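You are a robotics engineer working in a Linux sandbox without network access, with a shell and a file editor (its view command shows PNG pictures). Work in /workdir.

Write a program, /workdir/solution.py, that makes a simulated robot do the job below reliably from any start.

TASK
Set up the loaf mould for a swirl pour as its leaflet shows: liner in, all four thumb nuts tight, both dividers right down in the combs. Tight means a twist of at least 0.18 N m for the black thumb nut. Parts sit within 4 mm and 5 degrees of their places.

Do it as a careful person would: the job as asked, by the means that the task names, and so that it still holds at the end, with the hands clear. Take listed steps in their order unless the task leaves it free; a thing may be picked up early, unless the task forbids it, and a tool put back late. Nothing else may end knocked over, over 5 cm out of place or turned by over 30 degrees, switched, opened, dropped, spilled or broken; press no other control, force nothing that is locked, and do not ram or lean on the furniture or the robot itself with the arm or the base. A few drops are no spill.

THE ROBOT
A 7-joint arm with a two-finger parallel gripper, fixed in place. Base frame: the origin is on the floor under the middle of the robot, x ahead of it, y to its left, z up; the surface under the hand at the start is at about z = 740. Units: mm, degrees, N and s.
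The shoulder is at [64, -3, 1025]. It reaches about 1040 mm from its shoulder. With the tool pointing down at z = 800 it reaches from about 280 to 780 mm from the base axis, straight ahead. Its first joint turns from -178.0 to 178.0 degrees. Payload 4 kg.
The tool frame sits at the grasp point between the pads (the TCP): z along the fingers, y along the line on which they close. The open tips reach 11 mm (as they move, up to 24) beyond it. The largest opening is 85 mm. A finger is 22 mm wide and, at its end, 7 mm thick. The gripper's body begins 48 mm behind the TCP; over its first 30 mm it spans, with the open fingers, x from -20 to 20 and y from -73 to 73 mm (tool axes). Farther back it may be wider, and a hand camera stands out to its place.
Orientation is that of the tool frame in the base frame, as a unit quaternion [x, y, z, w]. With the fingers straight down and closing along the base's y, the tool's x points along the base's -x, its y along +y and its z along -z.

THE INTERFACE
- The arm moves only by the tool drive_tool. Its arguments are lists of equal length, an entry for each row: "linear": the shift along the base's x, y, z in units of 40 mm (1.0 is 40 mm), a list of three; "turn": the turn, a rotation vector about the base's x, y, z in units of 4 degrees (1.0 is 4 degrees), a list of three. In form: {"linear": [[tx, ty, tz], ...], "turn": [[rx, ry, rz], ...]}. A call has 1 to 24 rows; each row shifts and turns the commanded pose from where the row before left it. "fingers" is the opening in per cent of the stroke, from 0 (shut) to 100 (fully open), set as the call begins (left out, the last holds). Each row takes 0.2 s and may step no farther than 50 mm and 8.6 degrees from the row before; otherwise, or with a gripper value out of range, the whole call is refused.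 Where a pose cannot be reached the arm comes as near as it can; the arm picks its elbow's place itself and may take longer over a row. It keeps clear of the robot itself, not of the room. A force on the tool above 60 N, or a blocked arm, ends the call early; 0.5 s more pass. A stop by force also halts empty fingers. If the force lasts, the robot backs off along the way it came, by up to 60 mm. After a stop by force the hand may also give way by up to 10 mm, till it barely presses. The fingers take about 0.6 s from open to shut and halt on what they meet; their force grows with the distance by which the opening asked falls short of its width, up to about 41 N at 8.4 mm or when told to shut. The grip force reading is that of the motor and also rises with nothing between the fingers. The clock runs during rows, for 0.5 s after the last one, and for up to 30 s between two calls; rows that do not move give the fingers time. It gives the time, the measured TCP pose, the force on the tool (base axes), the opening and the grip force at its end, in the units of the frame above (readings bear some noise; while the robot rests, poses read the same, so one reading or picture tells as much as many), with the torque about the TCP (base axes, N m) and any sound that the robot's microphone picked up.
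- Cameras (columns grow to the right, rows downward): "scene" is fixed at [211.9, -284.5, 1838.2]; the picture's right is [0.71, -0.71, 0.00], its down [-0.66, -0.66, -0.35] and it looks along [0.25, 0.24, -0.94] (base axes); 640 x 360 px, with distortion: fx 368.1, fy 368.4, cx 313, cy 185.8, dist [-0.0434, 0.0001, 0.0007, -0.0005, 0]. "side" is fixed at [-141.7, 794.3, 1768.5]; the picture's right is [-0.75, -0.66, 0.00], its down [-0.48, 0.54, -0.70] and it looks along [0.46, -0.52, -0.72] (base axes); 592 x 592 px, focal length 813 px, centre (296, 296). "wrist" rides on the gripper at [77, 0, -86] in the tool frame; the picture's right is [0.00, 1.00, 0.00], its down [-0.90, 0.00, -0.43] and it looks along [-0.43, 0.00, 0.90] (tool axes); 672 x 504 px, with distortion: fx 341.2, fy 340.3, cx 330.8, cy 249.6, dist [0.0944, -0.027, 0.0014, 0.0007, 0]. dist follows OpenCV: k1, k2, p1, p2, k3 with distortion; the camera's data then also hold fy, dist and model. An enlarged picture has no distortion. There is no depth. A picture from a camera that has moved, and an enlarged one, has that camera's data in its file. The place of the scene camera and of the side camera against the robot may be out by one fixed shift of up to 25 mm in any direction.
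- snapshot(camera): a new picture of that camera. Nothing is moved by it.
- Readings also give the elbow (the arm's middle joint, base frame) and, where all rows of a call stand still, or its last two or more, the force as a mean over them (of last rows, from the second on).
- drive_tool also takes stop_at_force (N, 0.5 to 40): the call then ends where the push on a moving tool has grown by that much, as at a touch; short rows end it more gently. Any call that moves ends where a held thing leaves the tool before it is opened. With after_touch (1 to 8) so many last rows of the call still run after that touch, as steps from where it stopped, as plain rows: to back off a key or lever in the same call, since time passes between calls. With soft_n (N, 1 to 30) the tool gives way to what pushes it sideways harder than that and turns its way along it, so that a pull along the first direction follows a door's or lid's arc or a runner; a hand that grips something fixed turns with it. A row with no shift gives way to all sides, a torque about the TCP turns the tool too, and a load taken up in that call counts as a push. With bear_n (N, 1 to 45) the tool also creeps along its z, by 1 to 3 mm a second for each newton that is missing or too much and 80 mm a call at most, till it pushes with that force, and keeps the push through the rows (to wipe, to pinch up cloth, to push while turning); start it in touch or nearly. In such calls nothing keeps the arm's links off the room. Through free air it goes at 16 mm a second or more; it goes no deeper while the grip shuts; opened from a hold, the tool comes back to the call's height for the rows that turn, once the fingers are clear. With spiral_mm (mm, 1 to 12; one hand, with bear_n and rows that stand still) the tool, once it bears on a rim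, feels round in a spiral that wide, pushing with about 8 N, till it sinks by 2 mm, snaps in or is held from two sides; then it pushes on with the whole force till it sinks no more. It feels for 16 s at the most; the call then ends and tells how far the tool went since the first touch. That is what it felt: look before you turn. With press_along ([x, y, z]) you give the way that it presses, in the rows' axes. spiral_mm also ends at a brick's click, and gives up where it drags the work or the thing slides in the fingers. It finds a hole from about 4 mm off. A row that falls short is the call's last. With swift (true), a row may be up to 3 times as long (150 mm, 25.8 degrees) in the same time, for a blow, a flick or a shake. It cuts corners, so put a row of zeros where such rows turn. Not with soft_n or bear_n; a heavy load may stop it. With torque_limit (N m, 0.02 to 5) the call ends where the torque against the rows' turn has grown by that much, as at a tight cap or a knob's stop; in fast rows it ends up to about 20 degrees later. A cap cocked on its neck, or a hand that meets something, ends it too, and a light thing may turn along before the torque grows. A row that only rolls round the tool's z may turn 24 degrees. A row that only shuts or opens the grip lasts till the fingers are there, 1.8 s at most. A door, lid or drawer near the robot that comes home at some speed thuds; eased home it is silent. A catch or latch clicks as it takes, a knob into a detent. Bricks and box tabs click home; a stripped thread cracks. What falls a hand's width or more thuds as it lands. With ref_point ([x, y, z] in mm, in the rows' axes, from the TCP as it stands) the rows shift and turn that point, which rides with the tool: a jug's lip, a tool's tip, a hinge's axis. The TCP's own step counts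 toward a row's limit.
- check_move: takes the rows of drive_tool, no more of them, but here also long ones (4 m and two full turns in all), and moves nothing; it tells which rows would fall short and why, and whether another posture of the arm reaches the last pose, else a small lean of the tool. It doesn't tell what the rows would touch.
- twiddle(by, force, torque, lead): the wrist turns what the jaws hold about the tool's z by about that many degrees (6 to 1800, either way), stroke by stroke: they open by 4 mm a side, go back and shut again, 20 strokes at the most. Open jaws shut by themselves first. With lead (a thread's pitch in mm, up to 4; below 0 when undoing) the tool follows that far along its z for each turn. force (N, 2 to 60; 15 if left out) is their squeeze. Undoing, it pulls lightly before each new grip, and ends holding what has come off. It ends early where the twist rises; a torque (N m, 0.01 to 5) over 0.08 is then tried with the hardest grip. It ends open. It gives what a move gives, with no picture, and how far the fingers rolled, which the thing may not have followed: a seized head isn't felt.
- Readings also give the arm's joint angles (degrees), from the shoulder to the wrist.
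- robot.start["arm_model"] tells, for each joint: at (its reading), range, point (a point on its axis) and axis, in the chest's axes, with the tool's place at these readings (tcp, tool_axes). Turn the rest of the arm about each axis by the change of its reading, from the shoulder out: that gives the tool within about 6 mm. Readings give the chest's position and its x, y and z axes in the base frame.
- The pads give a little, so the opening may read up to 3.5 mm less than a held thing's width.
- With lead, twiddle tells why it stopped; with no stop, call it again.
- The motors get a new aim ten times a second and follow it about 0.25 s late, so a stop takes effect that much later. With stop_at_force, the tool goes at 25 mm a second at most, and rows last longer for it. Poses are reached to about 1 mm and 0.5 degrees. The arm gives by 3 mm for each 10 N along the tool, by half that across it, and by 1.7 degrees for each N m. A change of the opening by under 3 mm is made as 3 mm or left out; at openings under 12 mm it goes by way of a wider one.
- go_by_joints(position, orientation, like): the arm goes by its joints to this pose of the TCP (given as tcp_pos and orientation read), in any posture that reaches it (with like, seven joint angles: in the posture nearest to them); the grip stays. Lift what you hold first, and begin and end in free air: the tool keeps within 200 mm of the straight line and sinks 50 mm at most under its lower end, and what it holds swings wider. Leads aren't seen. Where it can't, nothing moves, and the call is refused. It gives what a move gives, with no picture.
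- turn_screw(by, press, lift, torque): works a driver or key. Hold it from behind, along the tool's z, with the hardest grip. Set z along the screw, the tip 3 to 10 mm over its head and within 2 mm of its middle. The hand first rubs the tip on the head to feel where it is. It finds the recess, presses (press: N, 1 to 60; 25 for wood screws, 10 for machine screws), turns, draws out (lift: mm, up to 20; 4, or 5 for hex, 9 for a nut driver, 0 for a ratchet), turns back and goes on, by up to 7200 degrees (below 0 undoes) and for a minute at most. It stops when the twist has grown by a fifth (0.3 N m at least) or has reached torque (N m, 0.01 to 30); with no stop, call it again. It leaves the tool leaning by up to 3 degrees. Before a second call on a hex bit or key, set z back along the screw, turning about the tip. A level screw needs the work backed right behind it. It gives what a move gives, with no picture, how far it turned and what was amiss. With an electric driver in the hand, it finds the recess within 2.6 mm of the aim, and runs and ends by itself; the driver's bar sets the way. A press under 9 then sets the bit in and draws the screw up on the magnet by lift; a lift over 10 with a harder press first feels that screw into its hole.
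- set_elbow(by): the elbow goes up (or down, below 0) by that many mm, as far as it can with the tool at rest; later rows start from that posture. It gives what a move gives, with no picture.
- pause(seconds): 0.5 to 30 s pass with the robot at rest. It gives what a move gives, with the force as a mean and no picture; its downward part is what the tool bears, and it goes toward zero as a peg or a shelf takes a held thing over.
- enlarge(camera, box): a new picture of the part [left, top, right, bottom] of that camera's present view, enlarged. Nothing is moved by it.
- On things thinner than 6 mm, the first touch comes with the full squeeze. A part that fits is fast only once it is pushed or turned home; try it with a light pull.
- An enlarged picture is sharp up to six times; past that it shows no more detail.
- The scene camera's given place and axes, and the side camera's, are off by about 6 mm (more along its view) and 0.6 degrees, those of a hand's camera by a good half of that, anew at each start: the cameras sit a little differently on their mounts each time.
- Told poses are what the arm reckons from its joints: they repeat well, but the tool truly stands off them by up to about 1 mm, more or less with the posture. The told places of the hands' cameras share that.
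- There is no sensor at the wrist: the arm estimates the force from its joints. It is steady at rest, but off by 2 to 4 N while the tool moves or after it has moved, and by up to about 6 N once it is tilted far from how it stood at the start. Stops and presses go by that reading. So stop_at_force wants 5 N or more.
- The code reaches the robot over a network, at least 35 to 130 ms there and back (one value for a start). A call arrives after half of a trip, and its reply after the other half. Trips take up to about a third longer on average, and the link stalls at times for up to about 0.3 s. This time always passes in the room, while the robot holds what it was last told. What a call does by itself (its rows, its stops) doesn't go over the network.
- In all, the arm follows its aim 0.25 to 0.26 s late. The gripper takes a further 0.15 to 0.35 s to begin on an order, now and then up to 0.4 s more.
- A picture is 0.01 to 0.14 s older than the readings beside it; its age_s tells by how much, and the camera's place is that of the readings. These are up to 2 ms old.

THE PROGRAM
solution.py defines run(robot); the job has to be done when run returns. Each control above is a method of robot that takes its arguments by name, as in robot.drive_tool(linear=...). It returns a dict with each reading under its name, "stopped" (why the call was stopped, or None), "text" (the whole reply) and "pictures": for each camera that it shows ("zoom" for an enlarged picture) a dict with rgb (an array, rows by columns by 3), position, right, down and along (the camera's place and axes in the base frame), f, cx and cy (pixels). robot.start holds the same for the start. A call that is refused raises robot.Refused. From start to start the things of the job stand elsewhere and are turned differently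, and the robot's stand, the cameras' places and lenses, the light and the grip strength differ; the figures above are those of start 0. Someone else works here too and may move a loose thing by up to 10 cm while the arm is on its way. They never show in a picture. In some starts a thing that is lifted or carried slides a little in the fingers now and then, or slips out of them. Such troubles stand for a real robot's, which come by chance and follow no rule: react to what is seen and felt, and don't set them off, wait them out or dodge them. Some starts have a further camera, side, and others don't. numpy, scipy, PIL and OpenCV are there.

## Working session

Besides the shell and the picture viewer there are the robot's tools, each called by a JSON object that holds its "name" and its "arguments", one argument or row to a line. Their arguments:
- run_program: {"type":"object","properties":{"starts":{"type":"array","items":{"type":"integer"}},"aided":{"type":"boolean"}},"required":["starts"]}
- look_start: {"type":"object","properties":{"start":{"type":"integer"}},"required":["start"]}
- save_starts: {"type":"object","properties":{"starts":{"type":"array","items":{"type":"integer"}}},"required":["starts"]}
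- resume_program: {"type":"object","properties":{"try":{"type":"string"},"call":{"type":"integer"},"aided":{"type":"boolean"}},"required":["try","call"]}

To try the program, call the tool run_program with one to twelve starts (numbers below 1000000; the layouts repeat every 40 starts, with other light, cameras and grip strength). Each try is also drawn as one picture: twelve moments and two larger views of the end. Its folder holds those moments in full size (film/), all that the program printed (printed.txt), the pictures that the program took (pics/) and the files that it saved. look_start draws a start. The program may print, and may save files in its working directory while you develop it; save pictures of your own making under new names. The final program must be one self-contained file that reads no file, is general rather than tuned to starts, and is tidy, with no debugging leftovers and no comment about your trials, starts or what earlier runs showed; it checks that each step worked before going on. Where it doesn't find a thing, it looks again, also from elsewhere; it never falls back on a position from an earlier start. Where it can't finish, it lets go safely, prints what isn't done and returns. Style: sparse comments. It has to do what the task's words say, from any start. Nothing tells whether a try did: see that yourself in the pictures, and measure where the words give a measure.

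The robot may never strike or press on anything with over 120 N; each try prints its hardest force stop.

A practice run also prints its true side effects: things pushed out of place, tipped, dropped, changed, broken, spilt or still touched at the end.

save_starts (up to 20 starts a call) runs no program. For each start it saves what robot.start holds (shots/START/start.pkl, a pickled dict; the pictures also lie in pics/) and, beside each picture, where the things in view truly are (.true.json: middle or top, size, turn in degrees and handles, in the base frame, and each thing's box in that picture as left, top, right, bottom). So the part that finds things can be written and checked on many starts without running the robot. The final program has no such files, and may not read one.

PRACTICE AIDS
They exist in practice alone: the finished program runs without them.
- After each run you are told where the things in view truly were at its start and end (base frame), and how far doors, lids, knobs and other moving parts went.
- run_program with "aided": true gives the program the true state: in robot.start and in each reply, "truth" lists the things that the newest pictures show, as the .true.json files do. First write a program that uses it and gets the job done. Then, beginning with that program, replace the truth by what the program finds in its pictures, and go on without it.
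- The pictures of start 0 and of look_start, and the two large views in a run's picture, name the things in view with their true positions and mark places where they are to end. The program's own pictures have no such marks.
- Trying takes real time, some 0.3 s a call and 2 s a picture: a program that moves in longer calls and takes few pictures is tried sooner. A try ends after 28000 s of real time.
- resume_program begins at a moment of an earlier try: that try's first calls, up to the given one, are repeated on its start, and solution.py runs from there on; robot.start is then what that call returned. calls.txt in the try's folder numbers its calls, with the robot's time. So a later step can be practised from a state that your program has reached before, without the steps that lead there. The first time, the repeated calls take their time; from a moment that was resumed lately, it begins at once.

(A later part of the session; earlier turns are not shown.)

```bash
cd /workdir && cat src/e_job.py
```

```text
# ---------------------------------------------------------------- the job

CLEAR_Z = 885.0
LEFT, MIDDLE, RIGHT = 260, -60, -390


class Way:
    """How a kind of part is taken and set in."""

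    def __init__(self, side, point, width, depth, opening, entry, slab=False, pitches=(0,), turns=(0, 180), rest=0):
        self.rest = rest
        self.side, self.point, self.width, self.depth, self.opening = side, point, width, depth, opening
        self.entry, self.slab, self.pitches, self.turns = entry, slab, pitches, turns

    def grasps(self):
        for pitch in self.pitches:
            lean = np.radians(abs(pitch))
            height = tip_reach(self.width) * np.cos(lean) + 11 * np.sin(lean) - self.depth
            for flip in (0, 180):
                yield shift(0, self.point[1], 0) @ rz(flip) @ pointing_down((self.point[0], 0, height), 0, pitch)


WAYS = {LONG: Way(LEFT, (45, 0), 12, 20, 24, 8, slab=True, turns=(0,)),
        SHORT: Way(LEFT, (0, 0), 12, 20, 24, 69, slab=True),
        LINER: Way(RIGHT, (30, 33.9), 9.2, 11, 24, 69, rest=9),
        COMB: Way(RIGHT, (0, -14.5), 51, 11, 66, 28, pitches=(0, -10, 10, -20, 20, -30, 30, 40, 48), turns=(0,)),
        DIVIDER: Way(LEFT, (45, 0), 3, 15, 16, 80, slab=True)}


class Job:
    def __init__(self, robot):
        self.robot, self.arm = robot, Arm(robot)
        self.base, self.placed = None, []
        self.held, self.grip = None, SAME

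    def mould(self):
        return [(BASE, SAME)] + self.placed

    def solids(self):
        return [(self.base @ rel, shape.boxes, 0.0) for shape, rel in self.mould()]

    def in_mould(self, point):
        return (abs(apply(inv(self.base), point)[:2]) < (165, 75)).all()

    def check_mould(self, view, others=()):
        fit = Fit(self.mould(), level(self.base, self.top), [view], (3, 3, .3, .05, .05, 1), others)
        log('  mould', p6(inv(self.base) @ fit.T), f'{fit.share:.2f}/{fit.seen}')
        self.base = fit.T

    def travel(self, T):
        arm = self.arm
        z = CLEAR_Z + max(self.held.size[2] if self.held else 0, 25) + 40 * (max(slant(arm.pose), slant(T)) > 34)
        up, over = [arm.drawn_in(at(P, (*P[:2, 3], max(P[2, 3], z)))) for P in (arm.pose, T)]
        if self.held not in (None, NUT):
            arm.go(up, over, T)
        else:
            if norm((up - arm.pose)[:3, 3]) > 5:
                arm.go(up)
            arm.swing(over)
            if norm((T - arm.pose)[:3, 3]) > 3:
                arm.go(T)

    def survey(self):
        arm = self.arm
        arm.go(at(arm.pose, (*arm.pose[:2, 3], 1100)))
        self.travel(pointing_down((440, MIDDLE, 1150), 0, 25.5))
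        views = [arm.look()]
        _, base = search(BASE, views, TABLE_Z + 20, (500, -60), 250, np.arange(0, 180, 1.5), 1)[0]
        base = Fit([(BASE, SAME)], base, views, (5, 5, 5, .3, .3, 2)).T
        for y, z, yaw, pitch in ((70, 190, 90, 0), (0, 150, 90, 30), (110, 200, 0, 0), (-110, 200, 0, 0),
                                 (0, 150, -90, 30), (-70, 190, -90, 0)):
            self.travel(arm.drawn_in(pointing_down(base[:3, 3] + (0, y, z), yaw, pitch)))
            views.append(arm.look())
        arm.mend, self.base, quality = calibrate(views, base)
        self.top = self.base[2, 3]
        log('cal', p6(arm.mend), pz(self.base), quality)

    def overlook(self, y, count=2):
        views = []
        for x, aside, pitch in ((560, 30, 22), (380, -30, 18), (420, 30, 0), (490, -50, 24))[:count]:
            self.travel(self.arm.drawn_in(pointing_down((x, y + aside, 1090), 0, pitch)))
            views.append(self.arm.look())
        return views

    def find(self, shape):
        way = WAYS[shape]
        for y in (way.side, MIDDLE):
            views = self.overlook(y)
            found = []
            yaws = np.arange(0, 360 / len(way.turns), 1.5)
            for score, T in search(shape, views, TABLE_Z + BOARD.size[2] + shape.size[2], (520, y), 290, yaws, 5):
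                fit = Fit([(shape, SAME)], T, views, (3, 3, .7, .3, .3, 1.5), self.solids())
                log('  cand', shape.name, f'{score:.2f}', pf(fit))
                if fit.share > 0.7 and score > 0.25 and not self.in_mould(T[:3, 3]):
                    found.append((score * fit.share ** 3, fit.T))
            if found:
                return max(found, key=lambda f: f[0])[1]
        raise Trouble(f'no {shape.name} in sight')

    def plan(self, shape, T, place):
        arm, way = self.arm, WAYS[shape]
        options = []
        for grasp in way.grasps():
            for turn in way.turns:
                poses = [T @ grasp, self.base @ place @ rz(turn) @ grasp]
                if all(arm.reaches(P) and arm.reaches(shift(0, 0, 40) @ P) for P in poses):
                    cost = sum(abs(arm.posture(P)[6]) for P in poses) + 30 * tilt_of(grasp @ rx(180))
                    options.append((cost, grasp, rz(turn)))
        if not options:
            raise Trouble(f'the {shape.name} is out of reach')
        return min(options, key=lambda o: o[0])[1:]

    def fetch(self, shape, place):
        arm, way = self.arm, WAYS[shape]
        for _ in range(4):
            T = self.find(shape)
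            grasp, turn = self.plan(shape, T, place)
            self.travel(arm.drawn_in(shift(0, 0, 70) @ T @ grasp))
            fit = Fit([(shape, SAME)], T, [arm.look()], (3, 3, .3, .2, .2, 1), self.solids(), (10, 4, 2, 1.5))
            log('hover', shape.name, pf(fit)); draw(fit, f'f{_N[0]}')
            if fit.share < 0.5:
                continue
            T = fit.T
            arm.go(shift(0, 0, way.depth + 10) @ T @ grasp, fingers=way.opening / 0.85)
            arm.go(T @ grasp, stop_at_force=10)
            if not arm.stopped:
                arm.open_to(0)
                if abs(arm.gap - way.width) < 2.5:
                    self.held, self.grip = shape, inv(grasp)
                    arm.go(shift(0, 0, 30) @ arm.pose, step=10)
                    return turn
                arm.open_to(way.opening)
            arm.go(shift(0, 0, 50) @ arm.pose, fingers=way.opening / 0.85)
        raise Trouble(f'could not take the {shape.name}')

    def size_up(self):
        """Looks at the held part and the mould; gives the part's pose in the mould."""
        view, shape, way = self.arm.look(), self.held, WAYS[self.held]
        seen = shape.with_foot() if way.slab else shape
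        part = Fit([(seen, SAME)], view.hand @ self.grip, [view], (1, .3, .5, .1 if way.slab else 1, .7, .3), widths=(2.5, 2, 1.5))
        self.grip = inv(view.hand) @ part.T
        mould = Fit(self.mould(), level(self.base, self.top), [view], (3, 3, .3, .05, .05, 1), [(part.T, seen.boxes, 1)])
        self.base = mould.T
        log('size', shape.name, 'grip', p6(rx(180) @ self.grip), f'{part.share:.2f}/{part.by_edge:.2f}/{part.seen}', 'base', pf(mould))
        draw(part, f'h{_N[0]}'); draw(mould, f'm{_N[0]}')
        return inv(self.base) @ part.T

    def above(self, place, height):
        return self.base @ shift(0, 0, height) @ place @ inv(self.grip)

    def height(self, place):
        return (inv(self.base) @ self.arm.pose @ self.grip)[2, 3] - place[2, 3]

    def set_in(self, place):
        arm, way = self.arm, WAYS[self.held]
        self.travel(self.above(place, way.entry + 35))
        for _ in range(5):
            self.size_up()
            arm.go(self.above(place, way.entry + 6), step=15)
            log('REL', p6(inv(place) @ self.size_up()))
            arm.go(self.above(place, way.entry + 4))
            arm.go(self.above(place, way.rest or -2), stop_at_force=8, step=4)
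            log('height', self.height(place))
            if self.height(place) > way.entry - 3:
                arm.rows([arm.pose] * 3, bear_n=12, spiral_mm=3, press_along=[0, 0, -1])
                log('height spiral', self.height(place))
            if way.rest + 2 < self.height(place) < way.entry - 3:
                arm.rows([arm.pose] * 20, bear_n=18, press_along=[0, 0, -1])
                log('height push', self.height(place))
            if self.height(place) < way.rest + 2:
                return
            arm.go(shift(0, 0, way.entry + 20 - self.height(place)) @ arm.pose, step=15)
        raise Trouble(f'the {self.held.name} does not go in')

    def let_go(self, place):
        arm, shape = self.arm, self.held
        arm.open_to(WAYS[shape].opening)
        self.held = None
        arm.go(shift(0, 0, 30) @ arm.pose, step=15)
        arm.go(arm.drawn_in(shift(0, 0, 60) @ arm.pose), fingers=100)
        view = arm.look()
        self.base = Fit(self.mould(), level(self.base, self.top), [view], (3, 3, .3, .05, .05, 1), [(self.base @ place, shape.boxes, 1)]).T
        fit = Fit([(shape, SAME)], self.base @ place, [view], (1.5, 1.5, .5, .2, .2, .5), self.solids())
        log('placed', shape.name, p6(inv(self.base @ place) @ fit.T), pf(fit)); draw(fit, f'p{_N[0]}')
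        self.placed.append((shape, level(inv(self.base) @ fit.T, place[2, 3])))

    def fit_part(self, shape, place):
        place = place @ self.fetch(shape, place)
        save(self, f'held{len(self.placed)}')
        self.set_in(place)
        self.let_go(place)
        save(self, f'done{len(self.placed)}')

    def spanning(self, shape, local, near, z):
        """The level place whose x runs between the two points of the placed shapes that lie nearest to `near`."""
        points = np.concatenate([apply(rel, local) for s, rel in self.placed if s is shape])
        a, b = (points[norm(points[:, :2] - n).argmin()] for n in near)
        return shift(*(a + b)[:2] / 2, z) @ rz(np.degrees(np.arctan2(*(b - a)[1::-1])))

    def steps(self):
        for side in (-1, 1):
            yield LONG, shift(0, side * WALL_Y, WALL_TOP) @ rz(90 + 90 * side)
        for end in (-1, 1):
            yield SHORT, self.spanning(LONG, [(-DADO_X, 2, 0), (DADO_X, 2, 0)],
                                       [(end * DADO_X, -WALL_Y), (end * DADO_X, WALL_Y)], WALL_TOP)
        yield LINER, shift(0, 0, LINER.size[2])
        for end in (-1, 1):
            yield COMB, shift(end * ROD_X, 0, WALL_TOP + 14) @ rz(-90 * end)
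        for side in (-1, 1):
            yield DIVIDER, self.spanning(COMB, [(-10, -28, 0), (10, -28, 0)],
                                         [(-107, 10 * side), (107, 10 * side)], 103)
```

```bash
cd /workdir && cat src/f_nuts.py
```

```text
# ---------------------------------------------------------------- the thumb nuts

KNOB = (0, 0, -5)
NUT_WIDTH, NUT_OPENING = 27.5, 37
NUT_SEAT = WALL_TOP + COMB.size[2] + NUT.size[2]
NUT_TRAVEL = ROD_TOP + NUT.size[2] - NUT_SEAT
TIGHT = 0.32


def nut_grasp(spin=15, lean=0, depth=5, aside=0):
    """The hand on two flats of the knob, leaning about the line between them."""
    return frame(KNOB) @ pointing_down((0, 0, 0), spin, lean) @ shift(aside, 0, depth - tip_reach(NUT_WIDTH))


class Nuts:
    def __init__(self, job):
        self.job, self.arm = job, job.arm
        self.spots, self.board = [], None

    def seat(self, rod):
        return shift(*rod, NUT_SEAT)

    def scout(self, y):
        job = self.job
        views = job.overlook(y, 4)
        if y == RIGHT:
            _, T = search(BOARD, views, job.top - 20 + BOARD.size[2], (500, y), 200, np.arange(0, 180, 2), 1)[0]
            fit = Fit([(BOARD, SAME)], T, views, (3, 3, .3, .1, .1, 2), job.solids())
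            log('board', pf(fit))
            self.board = fit.T
        self.spots = [p for p in dark_spots(views, (520, y), 340) if not job.in_mould(p)]
        log('spots', *self.spots, DBG[1][:7])

    def inspect(self, point):
        """The pose of the nut at about this point, from two sides; None if there is none."""
        arm, views = self.arm, []
        outward = rz(np.degrees(np.arctan2(*(point - arm.shoulder)[1::-1])))
        stands = []
        for side in (-100, 100):
            poses = [frame(point) @ outward @ pointing_down((x, side, 155), 0, 25.5) for x in range(-32, -200, -25)]
            stands.append(next((T for T in poses if arm.reaches(T) and self.room(T) > 10), arm.drawn_in(poses[-1])))
        for T in sorted(stands, key=lambda T: norm((T - arm.pose)[:3, 3])):
            self.job.travel(T)
            views.append(arm.look(point))
        fit = search_nut(views, point, (11, 11, 11))
        log('nut', pf(fit)); draw(fit, f'n{_N[0]}', 1)
        return fit.T if fit.share > 0.7 and fit.seen > 40 else None

    def find(self):
        for y in (None, RIGHT, MIDDLE, LEFT, RIGHT):
            if y is not None:
                self.scout(y)
            while self.spots:
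                T = self.inspect(self.spots.pop(0))
                if T is not None:
                    return T
                if y is None:
                    break
        raise Trouble('no thumb nut in sight')

    def room(self, hand):
        """How far the hand keeps off everything known, with its jaws open or on a nut."""
        job = self.job
        middle = frame(self.board[:3, 3])
        table, wall, leaflet = shift(0, 0, job.top - 20), middle @ shift(0, -285, 0), middle @ shift(215, 0, 0)
        things = job.solids() + [(self.board, BOARD.boxes), (table, SLAB), (wall @ rx(-90), SLAB), (leaflet @ ry(-66), SLAB)]
        things += [(frame(p), np.array([box((-14, 14), (-14, 14), (-20, 10))])) for p in self.spots]
        ours = hand, np.concatenate([hand_boxes(NUT_OPENING), hand_boxes(NUT_WIDTH), CAMERA_AND_WRIST])
        return min(clearance(ours, thing) for thing in things)

    def workable(self, hand):
        return all(self.arm.reaches(P) for P in (hand, hand @ shift(0, 0, -30), shift(0, 0, 40) @ hand))

    def on_rod(self, grip, rod):
        """The best place on the rod for a nut so held, or None."""
        places = [self.seat(rod) @ rz(yaw) for yaw in range(0, 360, 30)]
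        hands = [(self.job.base @ place @ inv(grip), place) for place in places]
        good = [(abs(self.arm.posture(hand)[4]) + abs(self.arm.posture(hand)[6]), place) for hand, place in hands
                if slant(hand) < 34 and self.workable(hand) and self.room(hand) > 0]
        return min(good, key=lambda g: g[0])[1] if good else None

    def pitches(self, grip):
        """(cost, pitch) of the hand that lay a nut so held down upright, on its side or, failing that, on its top."""
        options = []
        for pitch in np.arange(-35, 66, 2.5):
            tilt = tilt_of(pointing_down((0, 0, 0), 0, pitch) @ grip)
            if tilt < 18:
                options.append((100 + 1.5 * tilt + abs(pitch), pitch))
            elif abs(tilt - 90) < 3 or tilt > 177:
                options.append((3 * tilt + abs(pitch), pitch))
        return sorted(options)

    def on_board(self, grip):
        """The hand's pose that lays a nut so held down better on the board, or None."""
        arm = self.arm
        spots = [self.board[:3, 3] + (x, y, 0) for x in (-100, -40, 20) for y in (20, -30)]
        spots = [p for p in spots if all(norm((p - other)[:2]) > 60 for other in self.spots)]
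        spots.sort(key=lambda p: abs(norm((p - arm.shoulder)[:2]) - 500))
        for _, pitch in self.pitches(grip)[:3]:
            for spot in spots:
                hands = []
                for yaw in range(-180, 180, 20):
                    hand = pointing_down(spot, yaw, pitch)
                    low = apply(hand @ grip, NUT.points)[:, 2].min()
                    hand = shift(*(spot - apply(hand @ grip, KNOB))[:2], spot[2] - low + 0.3) @ hand
                    if self.workable(hand):
                        hands.append((abs(arm.posture(hand)[6]), hand))
                for _, hand in sorted(hands, key=lambda h: h[0]):
                    hand = shift(0, 0, np.clip(0.5 - self.room(hand), 0, 2.5)) @ hand
                    if self.room(hand) > 0.4:
                        return hand
        return None

    def plan(self, T, rod):
        """The grasp that brings the nut onto the rod, or else closest to upright."""
        options = []
        for lean in np.arange(-180, 180, 7.5):
            laid = self.pitches(inv(nut_grasp(lean=lean)))
            if not laid:
                continue
            onward = 2 * abs(lean) if abs(lean) <= 30 else laid[0][0]
            for spin in range(15, 360, 30):
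                hand = T @ nut_grasp(spin, lean)
                if slant(hand) < 56 and self.workable(hand):
                    cost = onward + slant(hand) + 0.15 * abs(self.arm.posture(hand)[6])
                    options += [(cost + 8 * (5 - depth) + 3 * abs(aside), (spin, lean, depth, aside))
                                for depth in (5, 3, 1) for aside in (0, -4, 4, -7, 7)]
        for margin in (1.5, 0.3, -1):
            for _, how in sorted(options):
                grasp = nut_grasp(*how)
                if all(self.room(T @ grasp @ shift(0, 0, back)) > margin for back in (0, -15)):
                    if self.on_rod(inv(grasp), rod) is not None or self.on_board(inv(grasp)) is not None:
                        log('plan', np.array(how), margin, f'slant {slant(T @ grasp):.0f}', self.arm.posture(T @ grasp).round())
                        return grasp
        raise Trouble('a thumb nut is out of reach')

    def sight(self, T, sigma, solids=()):
        """The fit of a nut that is expected at T, in a close picture."""
        view = self.arm.look(apply(T, KNOB))
        fits = [Fit([(NUT, SAME)], T @ shift(0, 0, z) @ rz(spin), [view], sigma, solids, (8, 4, 2, 2))
                for spin in (0, -10, 10) for z in (0, -2, 2)]
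        fit = max(fits, key=lambda f: round(f.share, 1))
        draw(fit, f's{_N[0]}', 1)
        return fit

    def take(self, T, grasp):
        job, arm = self.job, self.arm
        job.travel(T @ grasp @ shift(0, 0, -30))
        arm.open_to(NUT_OPENING + 12)
        fit = self.sight(T, (2, 2, 1, 1, 1, 5))
        log('hover', p6(inv(T) @ fit.T), pf(fit))
        if fit.share < 0.6:
            return False
        T = frame((fit.T - T)[:3, 3] * (1, 1, 0)) @ T
        arm.go(T @ grasp @ shift(0, 0, -15), fingers=NUT_OPENING / 0.85)
        arm.go(T @ grasp, stop_at_force=10)
        arm.open_to(0)
        job.held, job.grip = NUT, inv(arm.pose) @ T
        if abs(arm.gap - NUT_WIDTH) > 1.5:
            self.release()
            return False
        arm.go(shift(0, 0, 30) @ arm.pose, step=10)
        return self.in_hand()

    def release(self):
        arm = self.arm
        arm.open_to(NUT_OPENING)
        self.job.held = None
        arm.go(arm.pose @ shift(0, 0, -25), step=12)

    def in_hand(self):
        """Measures how the nut sits in the fingers; False if it is gone."""
        job, arm = self.job, self.arm
        if abs(arm.gap - NUT_WIDTH) > 4:
            job.held = None
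            return False
        fit = self.sight(arm.pose @ job.grip, (2, 2, 2, 3, 3, 8))
        log('held', p6(inv(arm.pose @ job.grip) @ fit.T), pf(fit))
        if fit.share > 0.6:
            job.grip = inv(arm.pose) @ fit.T
        return True

    def lay_down(self):
        job, arm = self.job, self.arm
        hand = self.on_board(job.grip)
        if hand is None:
            raise Trouble('no room to turn a thumb nut over')
        log('lay', f'slant {slant(hand):.0f} tilt {tilt_of(hand @ job.grip):.0f}', arm.posture(hand))
        job.travel(shift(0, 0, 12) @ hand)
        arm.go(hand, stop_at_force=10, step=4)
        self.spots.insert(0, at(SAME, apply(arm.pose @ job.grip, KNOB))[:3, 3])
        self.release()

    def slip_on(self, place):
        """Slips the held nut over its rod, down to where the thread begins."""
        job, arm = self.job, self.arm
        job.travel(job.above(place, NUT_TRAVEL + 15))
        for _ in range(4):
            for height in (5, 3):
                if not self.in_hand():
                    return False
                job.check_mould(arm.look())
                log('REL', p6(inv(job.base @ place) @ arm.pose @ job.grip))
                arm.go(job.above(place, NUT_TRAVEL + height))
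            arm.go(job.above(place, 3), stop_at_force=6, step=2)
            log('height', job.height(place))
            if job.height(place) > NUT_TRAVEL - 5:
                arm.rows([arm.pose] * 3, bear_n=8, spiral_mm=3, press_along=[0, 0, -1])
                log('height spiral', job.height(place))
            if self.in_hand() and job.height(place) < NUT_TRAVEL - 5:
                self.release()
                return True
            arm.go(shift(0, 0, NUT_TRAVEL + 12 - job.height(place)) @ arm.pose)
        raise Trouble('a thumb nut does not go over its rod')

    def put_on(self, rod):
        for _ in range(9):
            T = self.find()
            if self.take(T, self.plan(T, rod)):
                place = self.on_rod(self.job.grip, rod)
                if place is None:
                    self.lay_down()
                elif self.slip_on(place):
                    return
        raise Trouble('could not put a thumb nut on')

    def measure(self, rod, height):
        """Looks at the nut on this rod, expected at this height over its seat; gives the hand's pose to turn it."""
        job, arm = self.job, self.arm
        seat = job.base @ self.seat(rod)
        outward = np.degrees(np.arctan2(*(seat[:3, 3] - arm.shoulder)[1::-1]))
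        T = shift(*seat[:2, 3], seat[2, 3] + height) @ rz(outward + 30)
        job.travel(T @ nut_grasp() @ shift(0, 0, -25))
        job.check_mould(arm.look())
        seat = job.base @ self.seat(rod)
        fit = self.sight(at(T, seat[:3, 3] + (0, 0, height)), (.3, .3, 2, 1, 1, 8))
        log('on rod', rod, (fit.T - seat)[:3, 3], pf(fit))
        if fit.share < 0.6:
            raise Trouble('a thumb nut is not on its rod')
        return (fit.T - seat)[2, 3], level(fit.T, fit.T[2, 3]) @ nut_grasp(depth=6.5)

    def turn(self, hand, degrees, torque):
        """Turns the nut down; gives how far the fingers rolled and whether the torque was reached."""
        arm = self.arm
        if abs(arm.gap - NUT_OPENING) > 3:
            arm.open_to(NUT_OPENING)
        arm.go(hand, stop_at_force=12)
        reply = arm.robot.twiddle(by=float(np.clip(degrees, 6, 1800)), force=15, torque=torque, lead=1.0)
        arm.take(reply)
        log('turned', degrees, torque, reply['fingers rolled'], reply['strokes'], reply['stopped'])
        arm.go(shift(0, 0, 25) @ arm.pose)
        return reply['fingers rolled'], 'torque' in (reply['stopped'] or '')

    def clamp(self, rods):
        """Runs both nuts of a comb down before tightening either, since one alone would tip the comb."""
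        for rod in rods:
            self.put_on(rod)
            save(self.job, f'nut{rod[0]:.0f}_{rod[1]:.0f}')
            height, hand = self.measure(rod, NUT_TRAVEL - 8.5)
            self.turn(hand, 360 * (height - 0.6), 0.1)
        save(self.job, f'down{rod[0]:.0f}')
        for torque in (0.1, TIGHT, TIGHT):
            for rod in rods:
                self.turn(self.measure(rod, 0)[1], 720, torque)
```

```bash
cd /workdir && cat dev.py e14.py mk.sh lg.sh ld.py mont.py tru.py
```

```text
import pickle, time, os, sys
np.set_printoptions(precision=2,suppress=True,linewidth=200)
_L=open('log.txt','w'); _T0=time.time(); _N=[0]; _V=[]
def log(*a):
    print(f'{time.time()-_T0:5.0f} #{_N[0]}',*a,file=_L); _L.flush()
def pz(T): return f'[{T[0,3]:.2f} {T[1,3]:.2f} {T[2,3]:.2f} y{yaw_of(T):.2f} t{tilt_of(T):.2f}]'
def p6(T): return f'{T[:3,3]}{turn_of(T)}'
class Spy:
    def __init__(s,r): s._r=r; s.start=r.start; s.Refused=r.Refused; s.truth=r.start.get('truth'); s.quiet=False
    def __getattr__(s,n):
        f=getattr(s._r,n)
        def g(**kw):
            r=f(**kw); _N[0]+=1
            if 'truth' in r: s.truth=r['truth']
            if 'tcp_pos' in r and n not in('snapshot','enlarge'):
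                k={a:b for a,b in kw.items() if a not in('linear','turn','position','orientation','like')}
                d=np.sum(kw['linear'],0)*40 if 'linear' in kw else ''
                extra=[l for l in r['text'].split('\n') if not l.startswith(('t:','tcp_pos','orientation','wrist_force','moment','finger_gap','grip_force','joint','elbow','chest'))]
                extra=[l for l in extra if not l.startswith('mean force')]
                if n!='pause' or extra: log('   .',n[:5],len(kw.get('linear',[])),d,k,'t',r['t'],'p',*r['tcp_pos'],'F',*r['wrist_force'],'M',*r['moment'],'g',r['finger_gap'],r['grip_force'],'j',*np.round(r['joint angles']).astype(int),*[e[:60] for e in extra])
            return r
        return g
_look=Arm.look
def look(s,box=None):
    v=_look(s,box); v.n=_N[0]
    pickle.dump({k:x for k,x in v.__dict__.items() if k!='rgb'},open(f'view{v.n:04d}.pkl','wb'))
    return v
Arm.look=look
SH={s.name:s for s in (BASE,LONG,SHORT,LINER,COMB,DIVIDER,NUT)}
def save(j,tag):
    st=dict(mend=j.arm.mend,bias=j.arm.bias,base=j.base,top=j.top,placed=[(s.name,T) for s,T in j.placed],held=j.held and j.held.name,grip=j.grip,n=_N[0])
    pickle.dump(st,open(f'st_{tag}.pkl','wb')); log('SAVE',tag,_N[0])
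def restore(j,f):
    st=pickle.load(open(f,'rb')); j.arm.mend,j.arm.bias,j.base,j.grip=st['mend'],st['bias'],st['base'],st['grip']
    j.top=st.get('top',760.); j.placed=[(SH[n],T) for n,T in st['placed']]; j.held=SH.get(st['held']); _N[0]=st['n']; j.arm.take(j.arm.reply)
def draw(fit,name,scale=2):
    ims={}
    for view,pts,pix,nor in fit.marks:
        im=ims.setdefault(id(view),cv2.resize(view.rgb[...,::-1],None,fx=scale,fy=scale,interpolation=cv2.INTER_CUBIC))
        q=view.project(apply(fit.T,pts)); r=((q-pix)*nor).sum(1)
        for a,e in zip(q,r): cv2.circle(im,tuple(np.rint(((a+.5)*scale-.5)*16).astype(int).tolist()),24,(0,255,0) if abs(e)<.8 else (0,0,255),-1,cv2.LINE_AA,4)
    for k,im in enumerate(ims.values()): cv2.imwrite(f'{name}_{k}.jpg',im)
def pf(f): return f'{pz(f.T)} sh{f.share:.2f}/{f.by_edge:.2f}/{f.seen} sg{f.sigma}'
def run(robot):
    robot=Spy(robot); j=Job(robot); a=j.arm; n=Nuts(j)
    if os.path.exists('/workdir/resume.pkl'): restore(j,'/workdir/resume.pkl')
    else: j.survey(); save(j,'done0')
    try:
        for k,(shape,place) in enumerate(j.steps()):
            if k==7:
                for end in (-1,1): n.clamp([r for r in RODS if r[0]*end>0])
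                save(j,'nuts')
            if k>=len(j.placed): j.fit_part(shape,place)
    except Trouble as e: log('TROUBLE',e); print(e)
#!/bin/bash
cd /workdir; cat src/[a-z]_*.py dev.py "$@" > solution.py; python3 -m py_compile solution.py
#!/bin/bash
# lg.sh run [pattern-to-drop]
f=$(ls -d /workdir/runs/$1*/ | head -1)log.txt
grep -v "${2:-   \. }" $f | sed 's/^ *[0-9]* //; s/ sg\[[^]]*\]//' | cut -c1-${3:-230}
import pickle,glob,time
for f in sorted(glob.glob('/workdir/src/[a-z]_*.py')): exec(compile(open(f).read(),f,'exec'))
np.set_printoptions(precision=2,suppress=True,linewidth=200)
from mont import mont
def pz(T): return f'[{T[0,3]:.2f} {T[1,3]:.2f} {T[2,3]:.2f} y{yaw_of(T):.2f} t{tilt_of(T):.2f}]'
def logviews(s):
    log,T=pickle.load(open(f'/workdir/runs/005_start{s}/log.pkl','rb'))
    x=pickle.load(open(f'/workdir/v/cal{s}.pkl','rb'))
    return {t:View(p,85,frame(x[6:9],x[9:12])) for t,st,p in log},T
def mkview(d):
    v=View.__new__(View); v.__dict__.update(d); return v
def shrink(v,k):
    w=mkview(v.__dict__); w.rgb=cv2.resize(v.rgb,None,fx=k,fy=k,interpolation=cv2.INTER_AREA); w.f=v.f*k; w.centre=(v.centre+.5)*k-.5; return w
def crop(fit,k=0,size=150,S=300):
    view,pts,pix,nor=fit.marks[k]
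    c=view.project(apply(fit.T,(0,0,-6))); r=norm(view.project(apply(fit.T,(0,0,-6))+22*view.cam[:3,0])-c); sc=S/(2*r)
    M=np.float32([[sc,0,S/2-sc*c[0]],[0,sc,S/2-sc*c[1]]])
    im=cv2.warpAffine(view.rgb[...,::-1].copy(),M,(S,S),flags=cv2.INTER_CUBIC)
    q=view.project(apply(fit.T,pts)); e=((q-pix)*nor).sum(1)
    for a,x in zip(q,e): cv2.circle(im,tuple(np.rint(((a-c)*sc+S/2)*16).astype(int).tolist()),24,(0,255,0) if abs(x)<.8 else (0,0,255),-1,cv2.LINE_AA,4)
    return im
import sys, cv2, numpy as np
def mont(files, cols, out, scale=1.0, labels=None):
    ims=[cv2.imread(f) if isinstance(f,str) else f for f in files]
    h=max(i.shape[0] for i in ims); w=max(i.shape[1] for i in ims)
    rows=(len(ims)+cols-1)//cols
    M=np.zeros((rows*h,cols*w,3),np.uint8)
    for k,i in enumerate(ims):
        i=i.copy()
        if labels: cv2.putText(i,str(labels[k]),(5,20),0,0.6,(0,255,0),2)
        M[k//cols*h:k//cols*h+i.shape[0],k%cols*w:k%cols*w+i.shape[1]]=i
    if scale!=1: M=cv2.resize(M,None,fx=scale,fy=scale,interpolation=cv2.INTER_AREA if scale<1 else cv2.INTER_CUBIC)
    cv2.imwrite(out,M)
if __name__=='__main__':
    mont(sys.argv[4:],int(sys.argv[2]),sys.argv[1],float(sys.argv[3]),[f.split('/')[-1][:-4] for f in sys.argv[4:]])
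import json
def truth(s):
    T={}
    for c in ['scene','wrist','side']:
        try: t=json.load(open(f'/workdir/shots/{s}/pics/000_{c}.true.json'))['things']
        except: continue
        for x in t:
            k=(x['name'],tuple(x['centre']))
            if k not in T: T[k]=x
    return list(T.values())
```

```bash
cd /workdir && ls runs | tail -30; ./lg.sh 026_start29 NOTHING 260 | tail -45; ls runs/026_start29 | head -80
```

```text
010_start0
011_start0
012_start0
013_start0
014_start0
015_start0
016_start0
017_start0
018_start0
019_start0
020_start0
021_start16
021_start21
021_start27
021_start29
022_start16
022_start21
022_start25
022_start29
022_start3
022_start31
023_start0
024_start0
025_start0
026_start0
026_start16
026_start21
026_start25
026_start29
026_start3
#74 height 2.8973579476961504
#75    . drive 20 [0. 0. 0.] {'bear_n': 18, 'press_along': [0, 0, -1]} t 119.0 p 515.4 -125.6 835.7 F -4.7 0.8 15.2 M -0.05 -0.05 0.0 g 12.0 24.6 j -5 37 18 99 -16 47 -59
#75 height push 2.8339473682096923
#76    . drive 2 [ 0.    0.   25.17] {} t 120.0 p 514.8 -125.8 853.4 F -0.4 -0.8 -1.1 M -0.14 0.08 -0.15 g 12.0 24.8 j -4 35 19 98 -15 50 -60
#78 size long wall grip [-44.28   0.    -3.87][ 0.   -1.23 -0.05] 0.83/0.61/36 base [554.72 -80.93 760.68 y90.29 t0.00] sh0.73/0.75/83
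#79    . drive 1 [-0.14  0.13 -6.66] {} t 122.0 p 515.2 -126.0 846.4 F -1.1 -0.9 -1.4 M 0.01 -0.17 0.01 g 12.0 24.8 j -4 36 18 97 -16 50 -60
#81 size long wall grip [-44.07   0.04  -3.81][ 0.   -1.86 -0.1 ] 0.92/0.88/36 base [554.74 -80.68 760.70 y90.27 t0.00] sh0.78/0.86/79
#81 REL [ 0.62  0.43 14.29][-0.4  -0.57 -0.43]
#82    . drive 1 [-0.12  0.59 -2.73] {} t 124.0 p 514.9 -124.9 844.3 F -2.4 -0.4 -2.1 M -0.14 -0.41 0.0 g 12.0 24.5 j -5 36 18 98 -16 49 -59
#83    . drive 4 [  0.18  -0.11 -14.13] {'stop_at_force': 8} t 125.6 p 515.3 -124.9 835.7 F -1.2 -0.3 1.1 M -0.2 -0.06 -0.05 g 12.0 24.6 j -5 37 18 98 -16 48 -59 stopped in row 4: the force on the tool changed by as much a
#83 height 3.4049124031628395
#84    . drive 20 [0. 0. 0.] {'bear_n': 18, 'press_along': [0, 0, -1]} t 130.3 p 515.5 -125.1 835.6 F -2.9 1.0 15.1 M -0.04 0.12 -0.04 g 12.0 24.4 j -5 37 18 98 -17 48 -59
#84 height push 3.3669954302769156
#85    . drive 2 [ 0.    0.   24.63] {} t 131.3 p 515.1 -125.3 851.6 F -0.6 -1.1 -2.0 M -0.05 0.03 -0.07 g 12.0 24.2 j -5 35 18 98 -16 50 -59
#87 size long wall grip [-44.42   0.02  -3.73][ 0.   -1.89 -0.09] 0.92/0.88/36 base [554.48 -80.79 760.80 y90.27 t0.00] sh0.78/0.86/82
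#88    . drive 1 [ 0.13 -0.54 -5.38] {} t 133.3 p 515.0 -125.8 846.2 F 0.1 -1.1 -0.6 M -0.15 0.09 0.02 g 12.0 25.1 j -5 36 18 98 -16 50 -59
#90 size long wall grip [-44.39   0.03  -3.64][ 0.   -1.95 -0.1 ] 0.89/0.75/36 base [554.90 -80.65 760.67 y90.24 t0.00] sh0.77/0.86/78
#90 REL [ 0.01 -0.09 13.98][0.01 0.16 0.09]
#91    . drive 1 [ 0.02  0.01 -1.85] {} t 135.3 p 515.0 -125.5 844.3 F -0.3 -2.1 -0.7 M 0.03 0.06 0.01 g 12.0 24.7 j -5 36 18 98 -16 49 -59
#92    . drive 4 [  0.02  -0.39 -14.45] {'stop_at_force': 8} t 136.9 p 515.0 -125.8 835.3 F -2.6 -1.5 0.0 M 0.02 -0.22 0.01 g 12.0 24.6 j -5 37 18 98 -17 48 -58 stopped in row 4: the force on the tool changed by as much a
#92 height 3.5071043771761623
#93    . drive 20 [0. 0. 0.] {'bear_n': 18, 'press_along': [0, 0, -1]} t 141.5 p 515.9 -126.0 835.4 F -5.4 0.6 19.9 M 0.02 0.25 0.07 g 12.0 24.9 j -5 37 18 98 -17 48 -58
#93 height push 3.607037949983166
#94    . drive 2 [ 0.    0.   24.39] {} t 142.4 p 515.0 -125.8 851.1 F -1.9 0.4 -2.4 M -0.2 -0.24 -0.1 g 12.0 25.1 j -5 35 18 98 -16 50 -59
#96 size long wall grip [-44.65   0.02  -3.57][ 0.   -2.13 -0.09] 0.89/0.86/36 base [554.64 -80.89 760.61 y90.25 t0.01] sh0.79/0.83/81
#97    . drive 1 [ 0.32 -0.2  -4.83] {} t 144.4 p 514.7 -125.8 845.8 F -2.1 0.9 -1.0 M -0.43 -0.2 -0.05 g 12.0 25.0 j -5 36 18 98 -16 49 -59
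#99 size long wall grip [-44.64   0.03  -3.51][ 0.   -2.13 -0.09] 0.92/0.88/36 base [554.90 -80.74 760.69 y90.27 t0.00] sh0.80/0.87/79
#99 REL [ 0.06 -0.12 14.39][ 0.14 -0.29  0.03]
#100    . drive 1 [ 0.1   0.05 -2.62] {} t 146.4 p 515.3 -125.9 843.5 F -1.7 -1.7 -2.5 M 0.04 -0.13 0.0 g 12.0 25.3 j -5 36 18 98 -17 49 -58
#101    . drive 4 [ -0.2    0.05 -13.92] {'stop_at_force': 8} t 148.0 p 515.1 -126.3 835.5 F -0.7 -1.4 0.4 M 0.0 0.09 -0.03 g 12.0 24.9 j -6 37 18 98 -17 48 -58 stopped in row 4: the force on the tool changed by as much a
#101 height 4.09506698189854
#102    . drive 20 [0. 0. 0.] {'bear_n': 18, 'press_along': [0, 0, -1]} t 152.6 p 516.2 -126.4 835.1 F -6.2 1.3 18.1 M -0.05 0.06 0.04 g 12.0 24.7 j -6 37 18 98 -17 48 -58
#102 height push 3.7585262671417894
#103    . drive 2 [ 0.    0.   24.24] {} t 153.5 p 515.8 -126.2 850.1 F -0.4 -2.4 -1.6 M 0.13 0.06 -0.06 g 12.0 25.1 j -5 36 18 97 -16 50 -59
#105 size long wall grip [-44.82   0.04  -3.42][-0.   -2.12 -0.07] 0.86/0.74/36 base [554.81 -80.94 760.72 y90.28 t0.00] sh0.77/0.84/81
#106    . drive 1 [-0.46  0.29 -4.26] {} t 155.5 p 514.7 -125.8 845.5 F -0.9 -0.4 -1.3 M -0.19 -0.06 0.02 g 12.0 25.4 j -5 36 18 98 -17 50 -58
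#108 size long wall grip [-44.81   0.05  -3.31][-0.   -2.06 -0.07] 0.89/0.86/36 base [554.74 -81.01 760.71 y90.29 t0.00] sh0.79/0.87/78
#108 REL [-0.45 -0.15 14.81][0.07 0.17 0.04]
#109    . drive 1 [ 0.12 -0.44 -2.68] {} t 157.5 p 514.9 -126.1 842.5 F 0.1 -1.2 -2.8 M -0.02 0.04 0.07 g 12.0 25.2 j -5 36 18 98 -17 50 -59
#110    . drive 4 [  0.22  -0.14 -13.08] {'stop_at_force': 8} t 159.2 p 515.4 -127.1 834.7 F -1.0 -2.2 -1.1 M 0.0 -0.07 0.05 g 12.0 24.3 j -6 37 18 98 -17 48 -58 stopped in row 4: the force on the tool changed by as much a
#110 height 3.3868206584190403
#111    . drive 20 [0. 0. 0.] {'bear_n': 18, 'press_along': [0, 0, -1]} t 163.8 p 515.6 -127.1 834.3 F -4.0 -2.0 15.9 M -0.03 0.21 0.01 g 12.0 25.0 j -6 37 18 98 -17 48 -58
#111 height push 2.92326452445063
#112    . drive 2 [ 0.    0.   25.08] {} t 164.7 p 515.2 -125.8 849.4 F -1.2 -1.1 -1.3 M -0.04 -0.05 -0.04 g 12.0 25.0 j -5 36 18 97 -16 50 -59
#112 TROUBLE the long wall does not go in
calls.txt
f35_0.jpg
f62_0.jpg
film
film.png
h105_0.jpg
h108_0.jpg
h42_0.jpg
h45_0.jpg
h69_0.jpg
h72_0.jpg
h78_0.jpg
h81_0.jpg
h87_0.jpg
h90_0.jpg
h96_0.jpg
h99_0.jpg
log.txt
m105_0.jpg
m108_0.jpg
m42_0.jpg
m45_0.jpg
m69_0.jpg
m72_0.jpg
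m78_0.jpg
m81_0.jpg
m87_0.jpg
m90_0.jpg
m96_0.jpg
m99_0.jpg
p52_0.jpg
pics
printed.txt
solution.py
st_done0.pkl
st_done1.pkl
st_held0.pkl
st_held1.pkl
view0005.pkl
view0008.pkl
view0012.pkl
view0015.pkl
view0018.pkl
view0022.pkl
view0025.pkl
view0028.pkl
view0031.pkl
view0035.pkl
view0042.pkl
view0045.pkl
view0052.pkl
view0055.pkl
view0058.pkl
view0062.pkl
view0069.pkl
view0072.pkl
view0078.pkl
view0081.pkl
view0087.pkl
view0090.pkl
view0096.pkl
view0099.pkl
view0105.pkl
view0108.pkl
```

View /workdir/start0/pics/000_side.png

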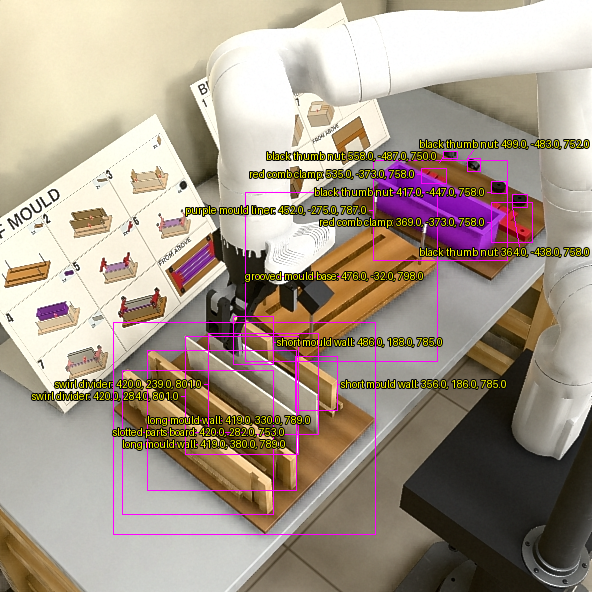

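```bash
cd /workdir && ./lg.sh 026_start29 NOTHING 260 | sed -n '/#33/,/#74/p'; python3 mont.py v/a.jpg 2 0.6 runs/026_start29/h45_0.jpg runs/026_start29/h69_0.jpg runs/026_start29/h72_0.jpg runs/026_start29/h108_0.jpg
```

```text
#33    . drive 1 [-0.86 -0.28 -6.91] {} t 58.5 p 603.4 297.8 903.3 F -2.2 -1.4 -1.0 M 0.07 -0.19 -0.1 g 85.2 0.0 j 28 49 -1 57 1 74 -36
#35 hover long wall [559.91 303.76 828.89 y-6.83 t0.06] sh0.96/0.86/76
#36    . drive 2 [  0.43   0.62 -40.35] {'fingers': 28.235294117647058} t 61.1 p 603.7 298.5 862.8 F 0.7 -0.8 0.0 M 0.0 0.25 -0.11 g 24.0 0.0 j 28 51 -1 60 1 68 -36
#37    . drive 1 [  0.13  -0.08 -29.65] {'stop_at_force': 10} t 62.9 p 603.6 298.9 832.6 F -1.8 -0.4 -0.7 M -0.1 -0.28 0.09 g 24.0 0.1 j 28 53 -1 62 1 65 -36
#38    . drive 1 [0 0 0] {'fingers': 0.0} t 64.1 p 603.7 298.6 832.9 F 0.4 0.3 1.9 M -0.23 0.12 -0.09 g 12.0 24.7 j 28 53 -1 62 1 65 -36
#39    . drive 4 [ 0.  0. 30.] {} t 65.4 p 603.5 298.4 863.5 F 0.6 -2.4 -0.9 M 0.21 0.19 -0.15 g 12.0 24.1 j 28 51 -1 60 1 68 -36
#39 SAVE held0 39
#40    . drive 19 [ -10.84 -333.82   13.45] {} t 69.8 p 593.3 -35.3 876.4 F -1.5 -1.0 1.4 M 0.03 -0.01 0.05 g 12.0 24.9 j -16 42 -22 82 17 60 81
#42 size long wall grip [-44.69   0.18  -4.26][ 0.    0.32 -0.03] 1.00/1.00/37 base [554.76 -80.80 760.57 y90.33 t0.01] sh1.00/1.00/84
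#43    . drive 2 [  0.4   -0.33 -28.09] {} t 72.0 p 593.6 -35.3 848.0 F -1.4 0.5 -1.3 M -0.1 -0.15 0.0 g 12.0 25.0 j -16 44 -21 83 17 56 81
#45 size long wall grip [-44.68   0.15  -4.18][ 0.    0.02 -0.05] 1.00/1.00/37 base [554.62 -80.51 760.65 y90.34 t0.01] sh1.00/1.00/76
#45 REL [ 0.4   0.03 14.44][ 0.08 -0.02 -0.09]
#46    . drive 1 [-0.04 -0.4  -2.45] {} t 74.0 p 593.7 -36.7 845.7 F -0.4 -1.4 -0.7 M 0.14 0.11 0.0 g 12.0 24.9 j -16 44 -21 83 17 56 81
#47    . drive 4 [ -0.14   0.8  -13.75] {'stop_at_force': 8} t 75.3 p 593.6 -35.7 833.8 F -0.6 -1.3 0.7 M -0.09 0.01 0.04 g 12.0 24.8 j -16 45 -21 84 18 54 80
#47 height -0.0687751847638225
#48    . drive 1 [0 0 0] {'fingers': 28.235294117647058} t 76.5 p 593.5 -35.7 831.6 F 0.3 -2.3 0.2 M 0.12 0.13 -0.01 g 24.5 0.0 j -16 45 -21 84 18 54 80
#49    . drive 3 [ 0.  0. 30.] {} t 77.6 p 593.5 -35.6 862.9 F -0.4 -1.6 -1.0 M 0.1 0.08 -0.05 g 24.5 0.1 j -16 42 -21 82 17 58 81
#50    . drive 2 [ 0.  0. 60.] {'fingers': 100} t 79.1 p 593.7 -35.1 922.2 F -1.9 -0.3 1.9 M -0.1 -0.29 -0.1 g 85.2 0.1 j -16 38 -23 78 15 66 82
#52 placed long wall [0.43 0.32 0.29][ 0.   -0.   -0.09] [593.79 -80.18 830.03 y90.26 t0.02] sh0.99/0.96/89
#52 SAVE done1 52
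#53    . go_by 0  {} t 87.3 p 560.2 290.9 1090.1 F -1.1 1.2 0.4 M -0.29 -0.19 -0.07 g 85.2 0.1 j 36 24 -1 72 14 67 -41
#56    . go_by 0  {} t 90.4 p 379.2 229.7 1089.8 F 0.1 0.9 0.2 M -0.23 0.16 -0.01 g 85.2 0.1 j 41 2 -4 100 14 66 -50
#58   cand long wall 0.68 [565.48 353.61 828.41 y-6.85 t0.07] sh1.00/1.00/163
#58   cand long wall 0.45 [546.79 258.72 828.52 y-6.92 t0.06] sh0.48/0.38/174
#58   cand long wall 0.43 [537.70 164.89 827.66 y173.14 t0.00] sh0.31/0.15/140
#58   cand long wall 0.42 [733.08 140.12 828.04 y88.43 t0.01] sh0.52/0.36/105
#58   cand long wall 0.35 [540.74 211.51 828.24 y-6.99 t0.06] sh0.41/0.24/149
#59    . go_by 0  {} t 96.3 p 610.6 347.9 909.9 F -1.6 -2.3 0.1 M 0.17 -0.1 -0.05 g 85.2 0.2 j 32 54 -1 45 1 81 -39
#60    . drive 1 [-0.94 -0.01 -7.2 ] {} t 97.1 p 609.4 348.0 903.3 F 0.2 -0.6 0.3 M -0.09 0.09 0.02 g 85.2 0.1 j 32 54 -1 47 1 78 -40
#62 hover long wall [565.65 353.44 828.47 y-6.84 t0.07] sh0.92/0.71/76
#63    . drive 2 [  0.79   0.02 -40.15] {'fingers': 28.235294117647058} t 99.8 p 610.2 347.9 862.8 F -0.9 -1.0 1.5 M 0.05 -0.12 -0.02 g 24.0 0.0 j 32 56 -1 50 1 74 -40
#64    . drive 1 [ -0.11   0.02 -29.95] {'stop_at_force': 10} t 101.5 p 609.7 347.8 832.7 F -0.2 -0.5 -0.5 M -0.15 -0.05 -0.02 g 24.0 0.2 j 32 57 -1 53 1 69 -40
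#65    . drive 1 [0 0 0] {'fingers': 0.0} t 102.7 p 609.5 347.6 832.3 F -1.3 -0.1 -0.1 M -0.17 -0.23 -0.05 g 12.0 25.2 j 32 57 -1 53 1 69 -40
#66    . drive 4 [ 0.  0. 30.] {} t 104.1 p 609.8 348.5 863.3 F -0.2 -2.1 -1.8 M 0.14 -0.03 -0.04 g 12.0 24.9 j 32 56 -1 51 1 73 -40
#66 SAVE held1 66
#67    . drive 19 [ -94.65 -474.74   13.82] {} t 108.4 p 515.1 -126.7 876.3 F -1.0 -0.1 0.1 M -0.15 -0.04 -0.03 g 12.0 24.5 j -3 33 20 96 -13 54 -62
#69 size long wall grip [-45.01  -0.22  -4.2 ][-0.   -0.12 -0.01] 0.89/0.72/38 base [554.58 -81.22 760.71 y90.32 t0.00] sh0.77/0.80/94
#70    . drive 2 [  0.42  -0.03 -28.26] {} t 110.6 p 515.4 -126.0 848.6 F -2.1 -1.0 0.4 M 0.0 -0.36 -0.02 g 12.0 24.7 j -3 35 19 98 -15 48 -61
#72 size long wall grip [-44.56  -0.06  -3.99][ 0.   -0.97 -0.02] 0.86/0.74/36 base [554.68 -80.71 760.58 y90.26 t0.01] sh0.76/0.82/80
#72 REL [ 0.38  0.4  14.34][ 0.28 -0.9   0.15]
#73    . drive 1 [-0.5   0.32 -3.04] {} t 112.8 p 514.9 -125.8 844.9 F -0.1 -1.2 -1.2 M -0.02 -0.07 0.09 g 12.0 24.8 j -4 36 18 98 -15 49 -60
#74    . drive 4 [  0.2    0.12 -13.84] {'stop_at_force': 8} t 114.4 p 515.1 -125.6 835.7 F -1.1 -0.4 1.9 M -0.06 -0.01 0.04 g 12.0 24.9 j -5 37 18 99 -16 47 -59 stopped in row 4: the force on the tool changed by as much a
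```

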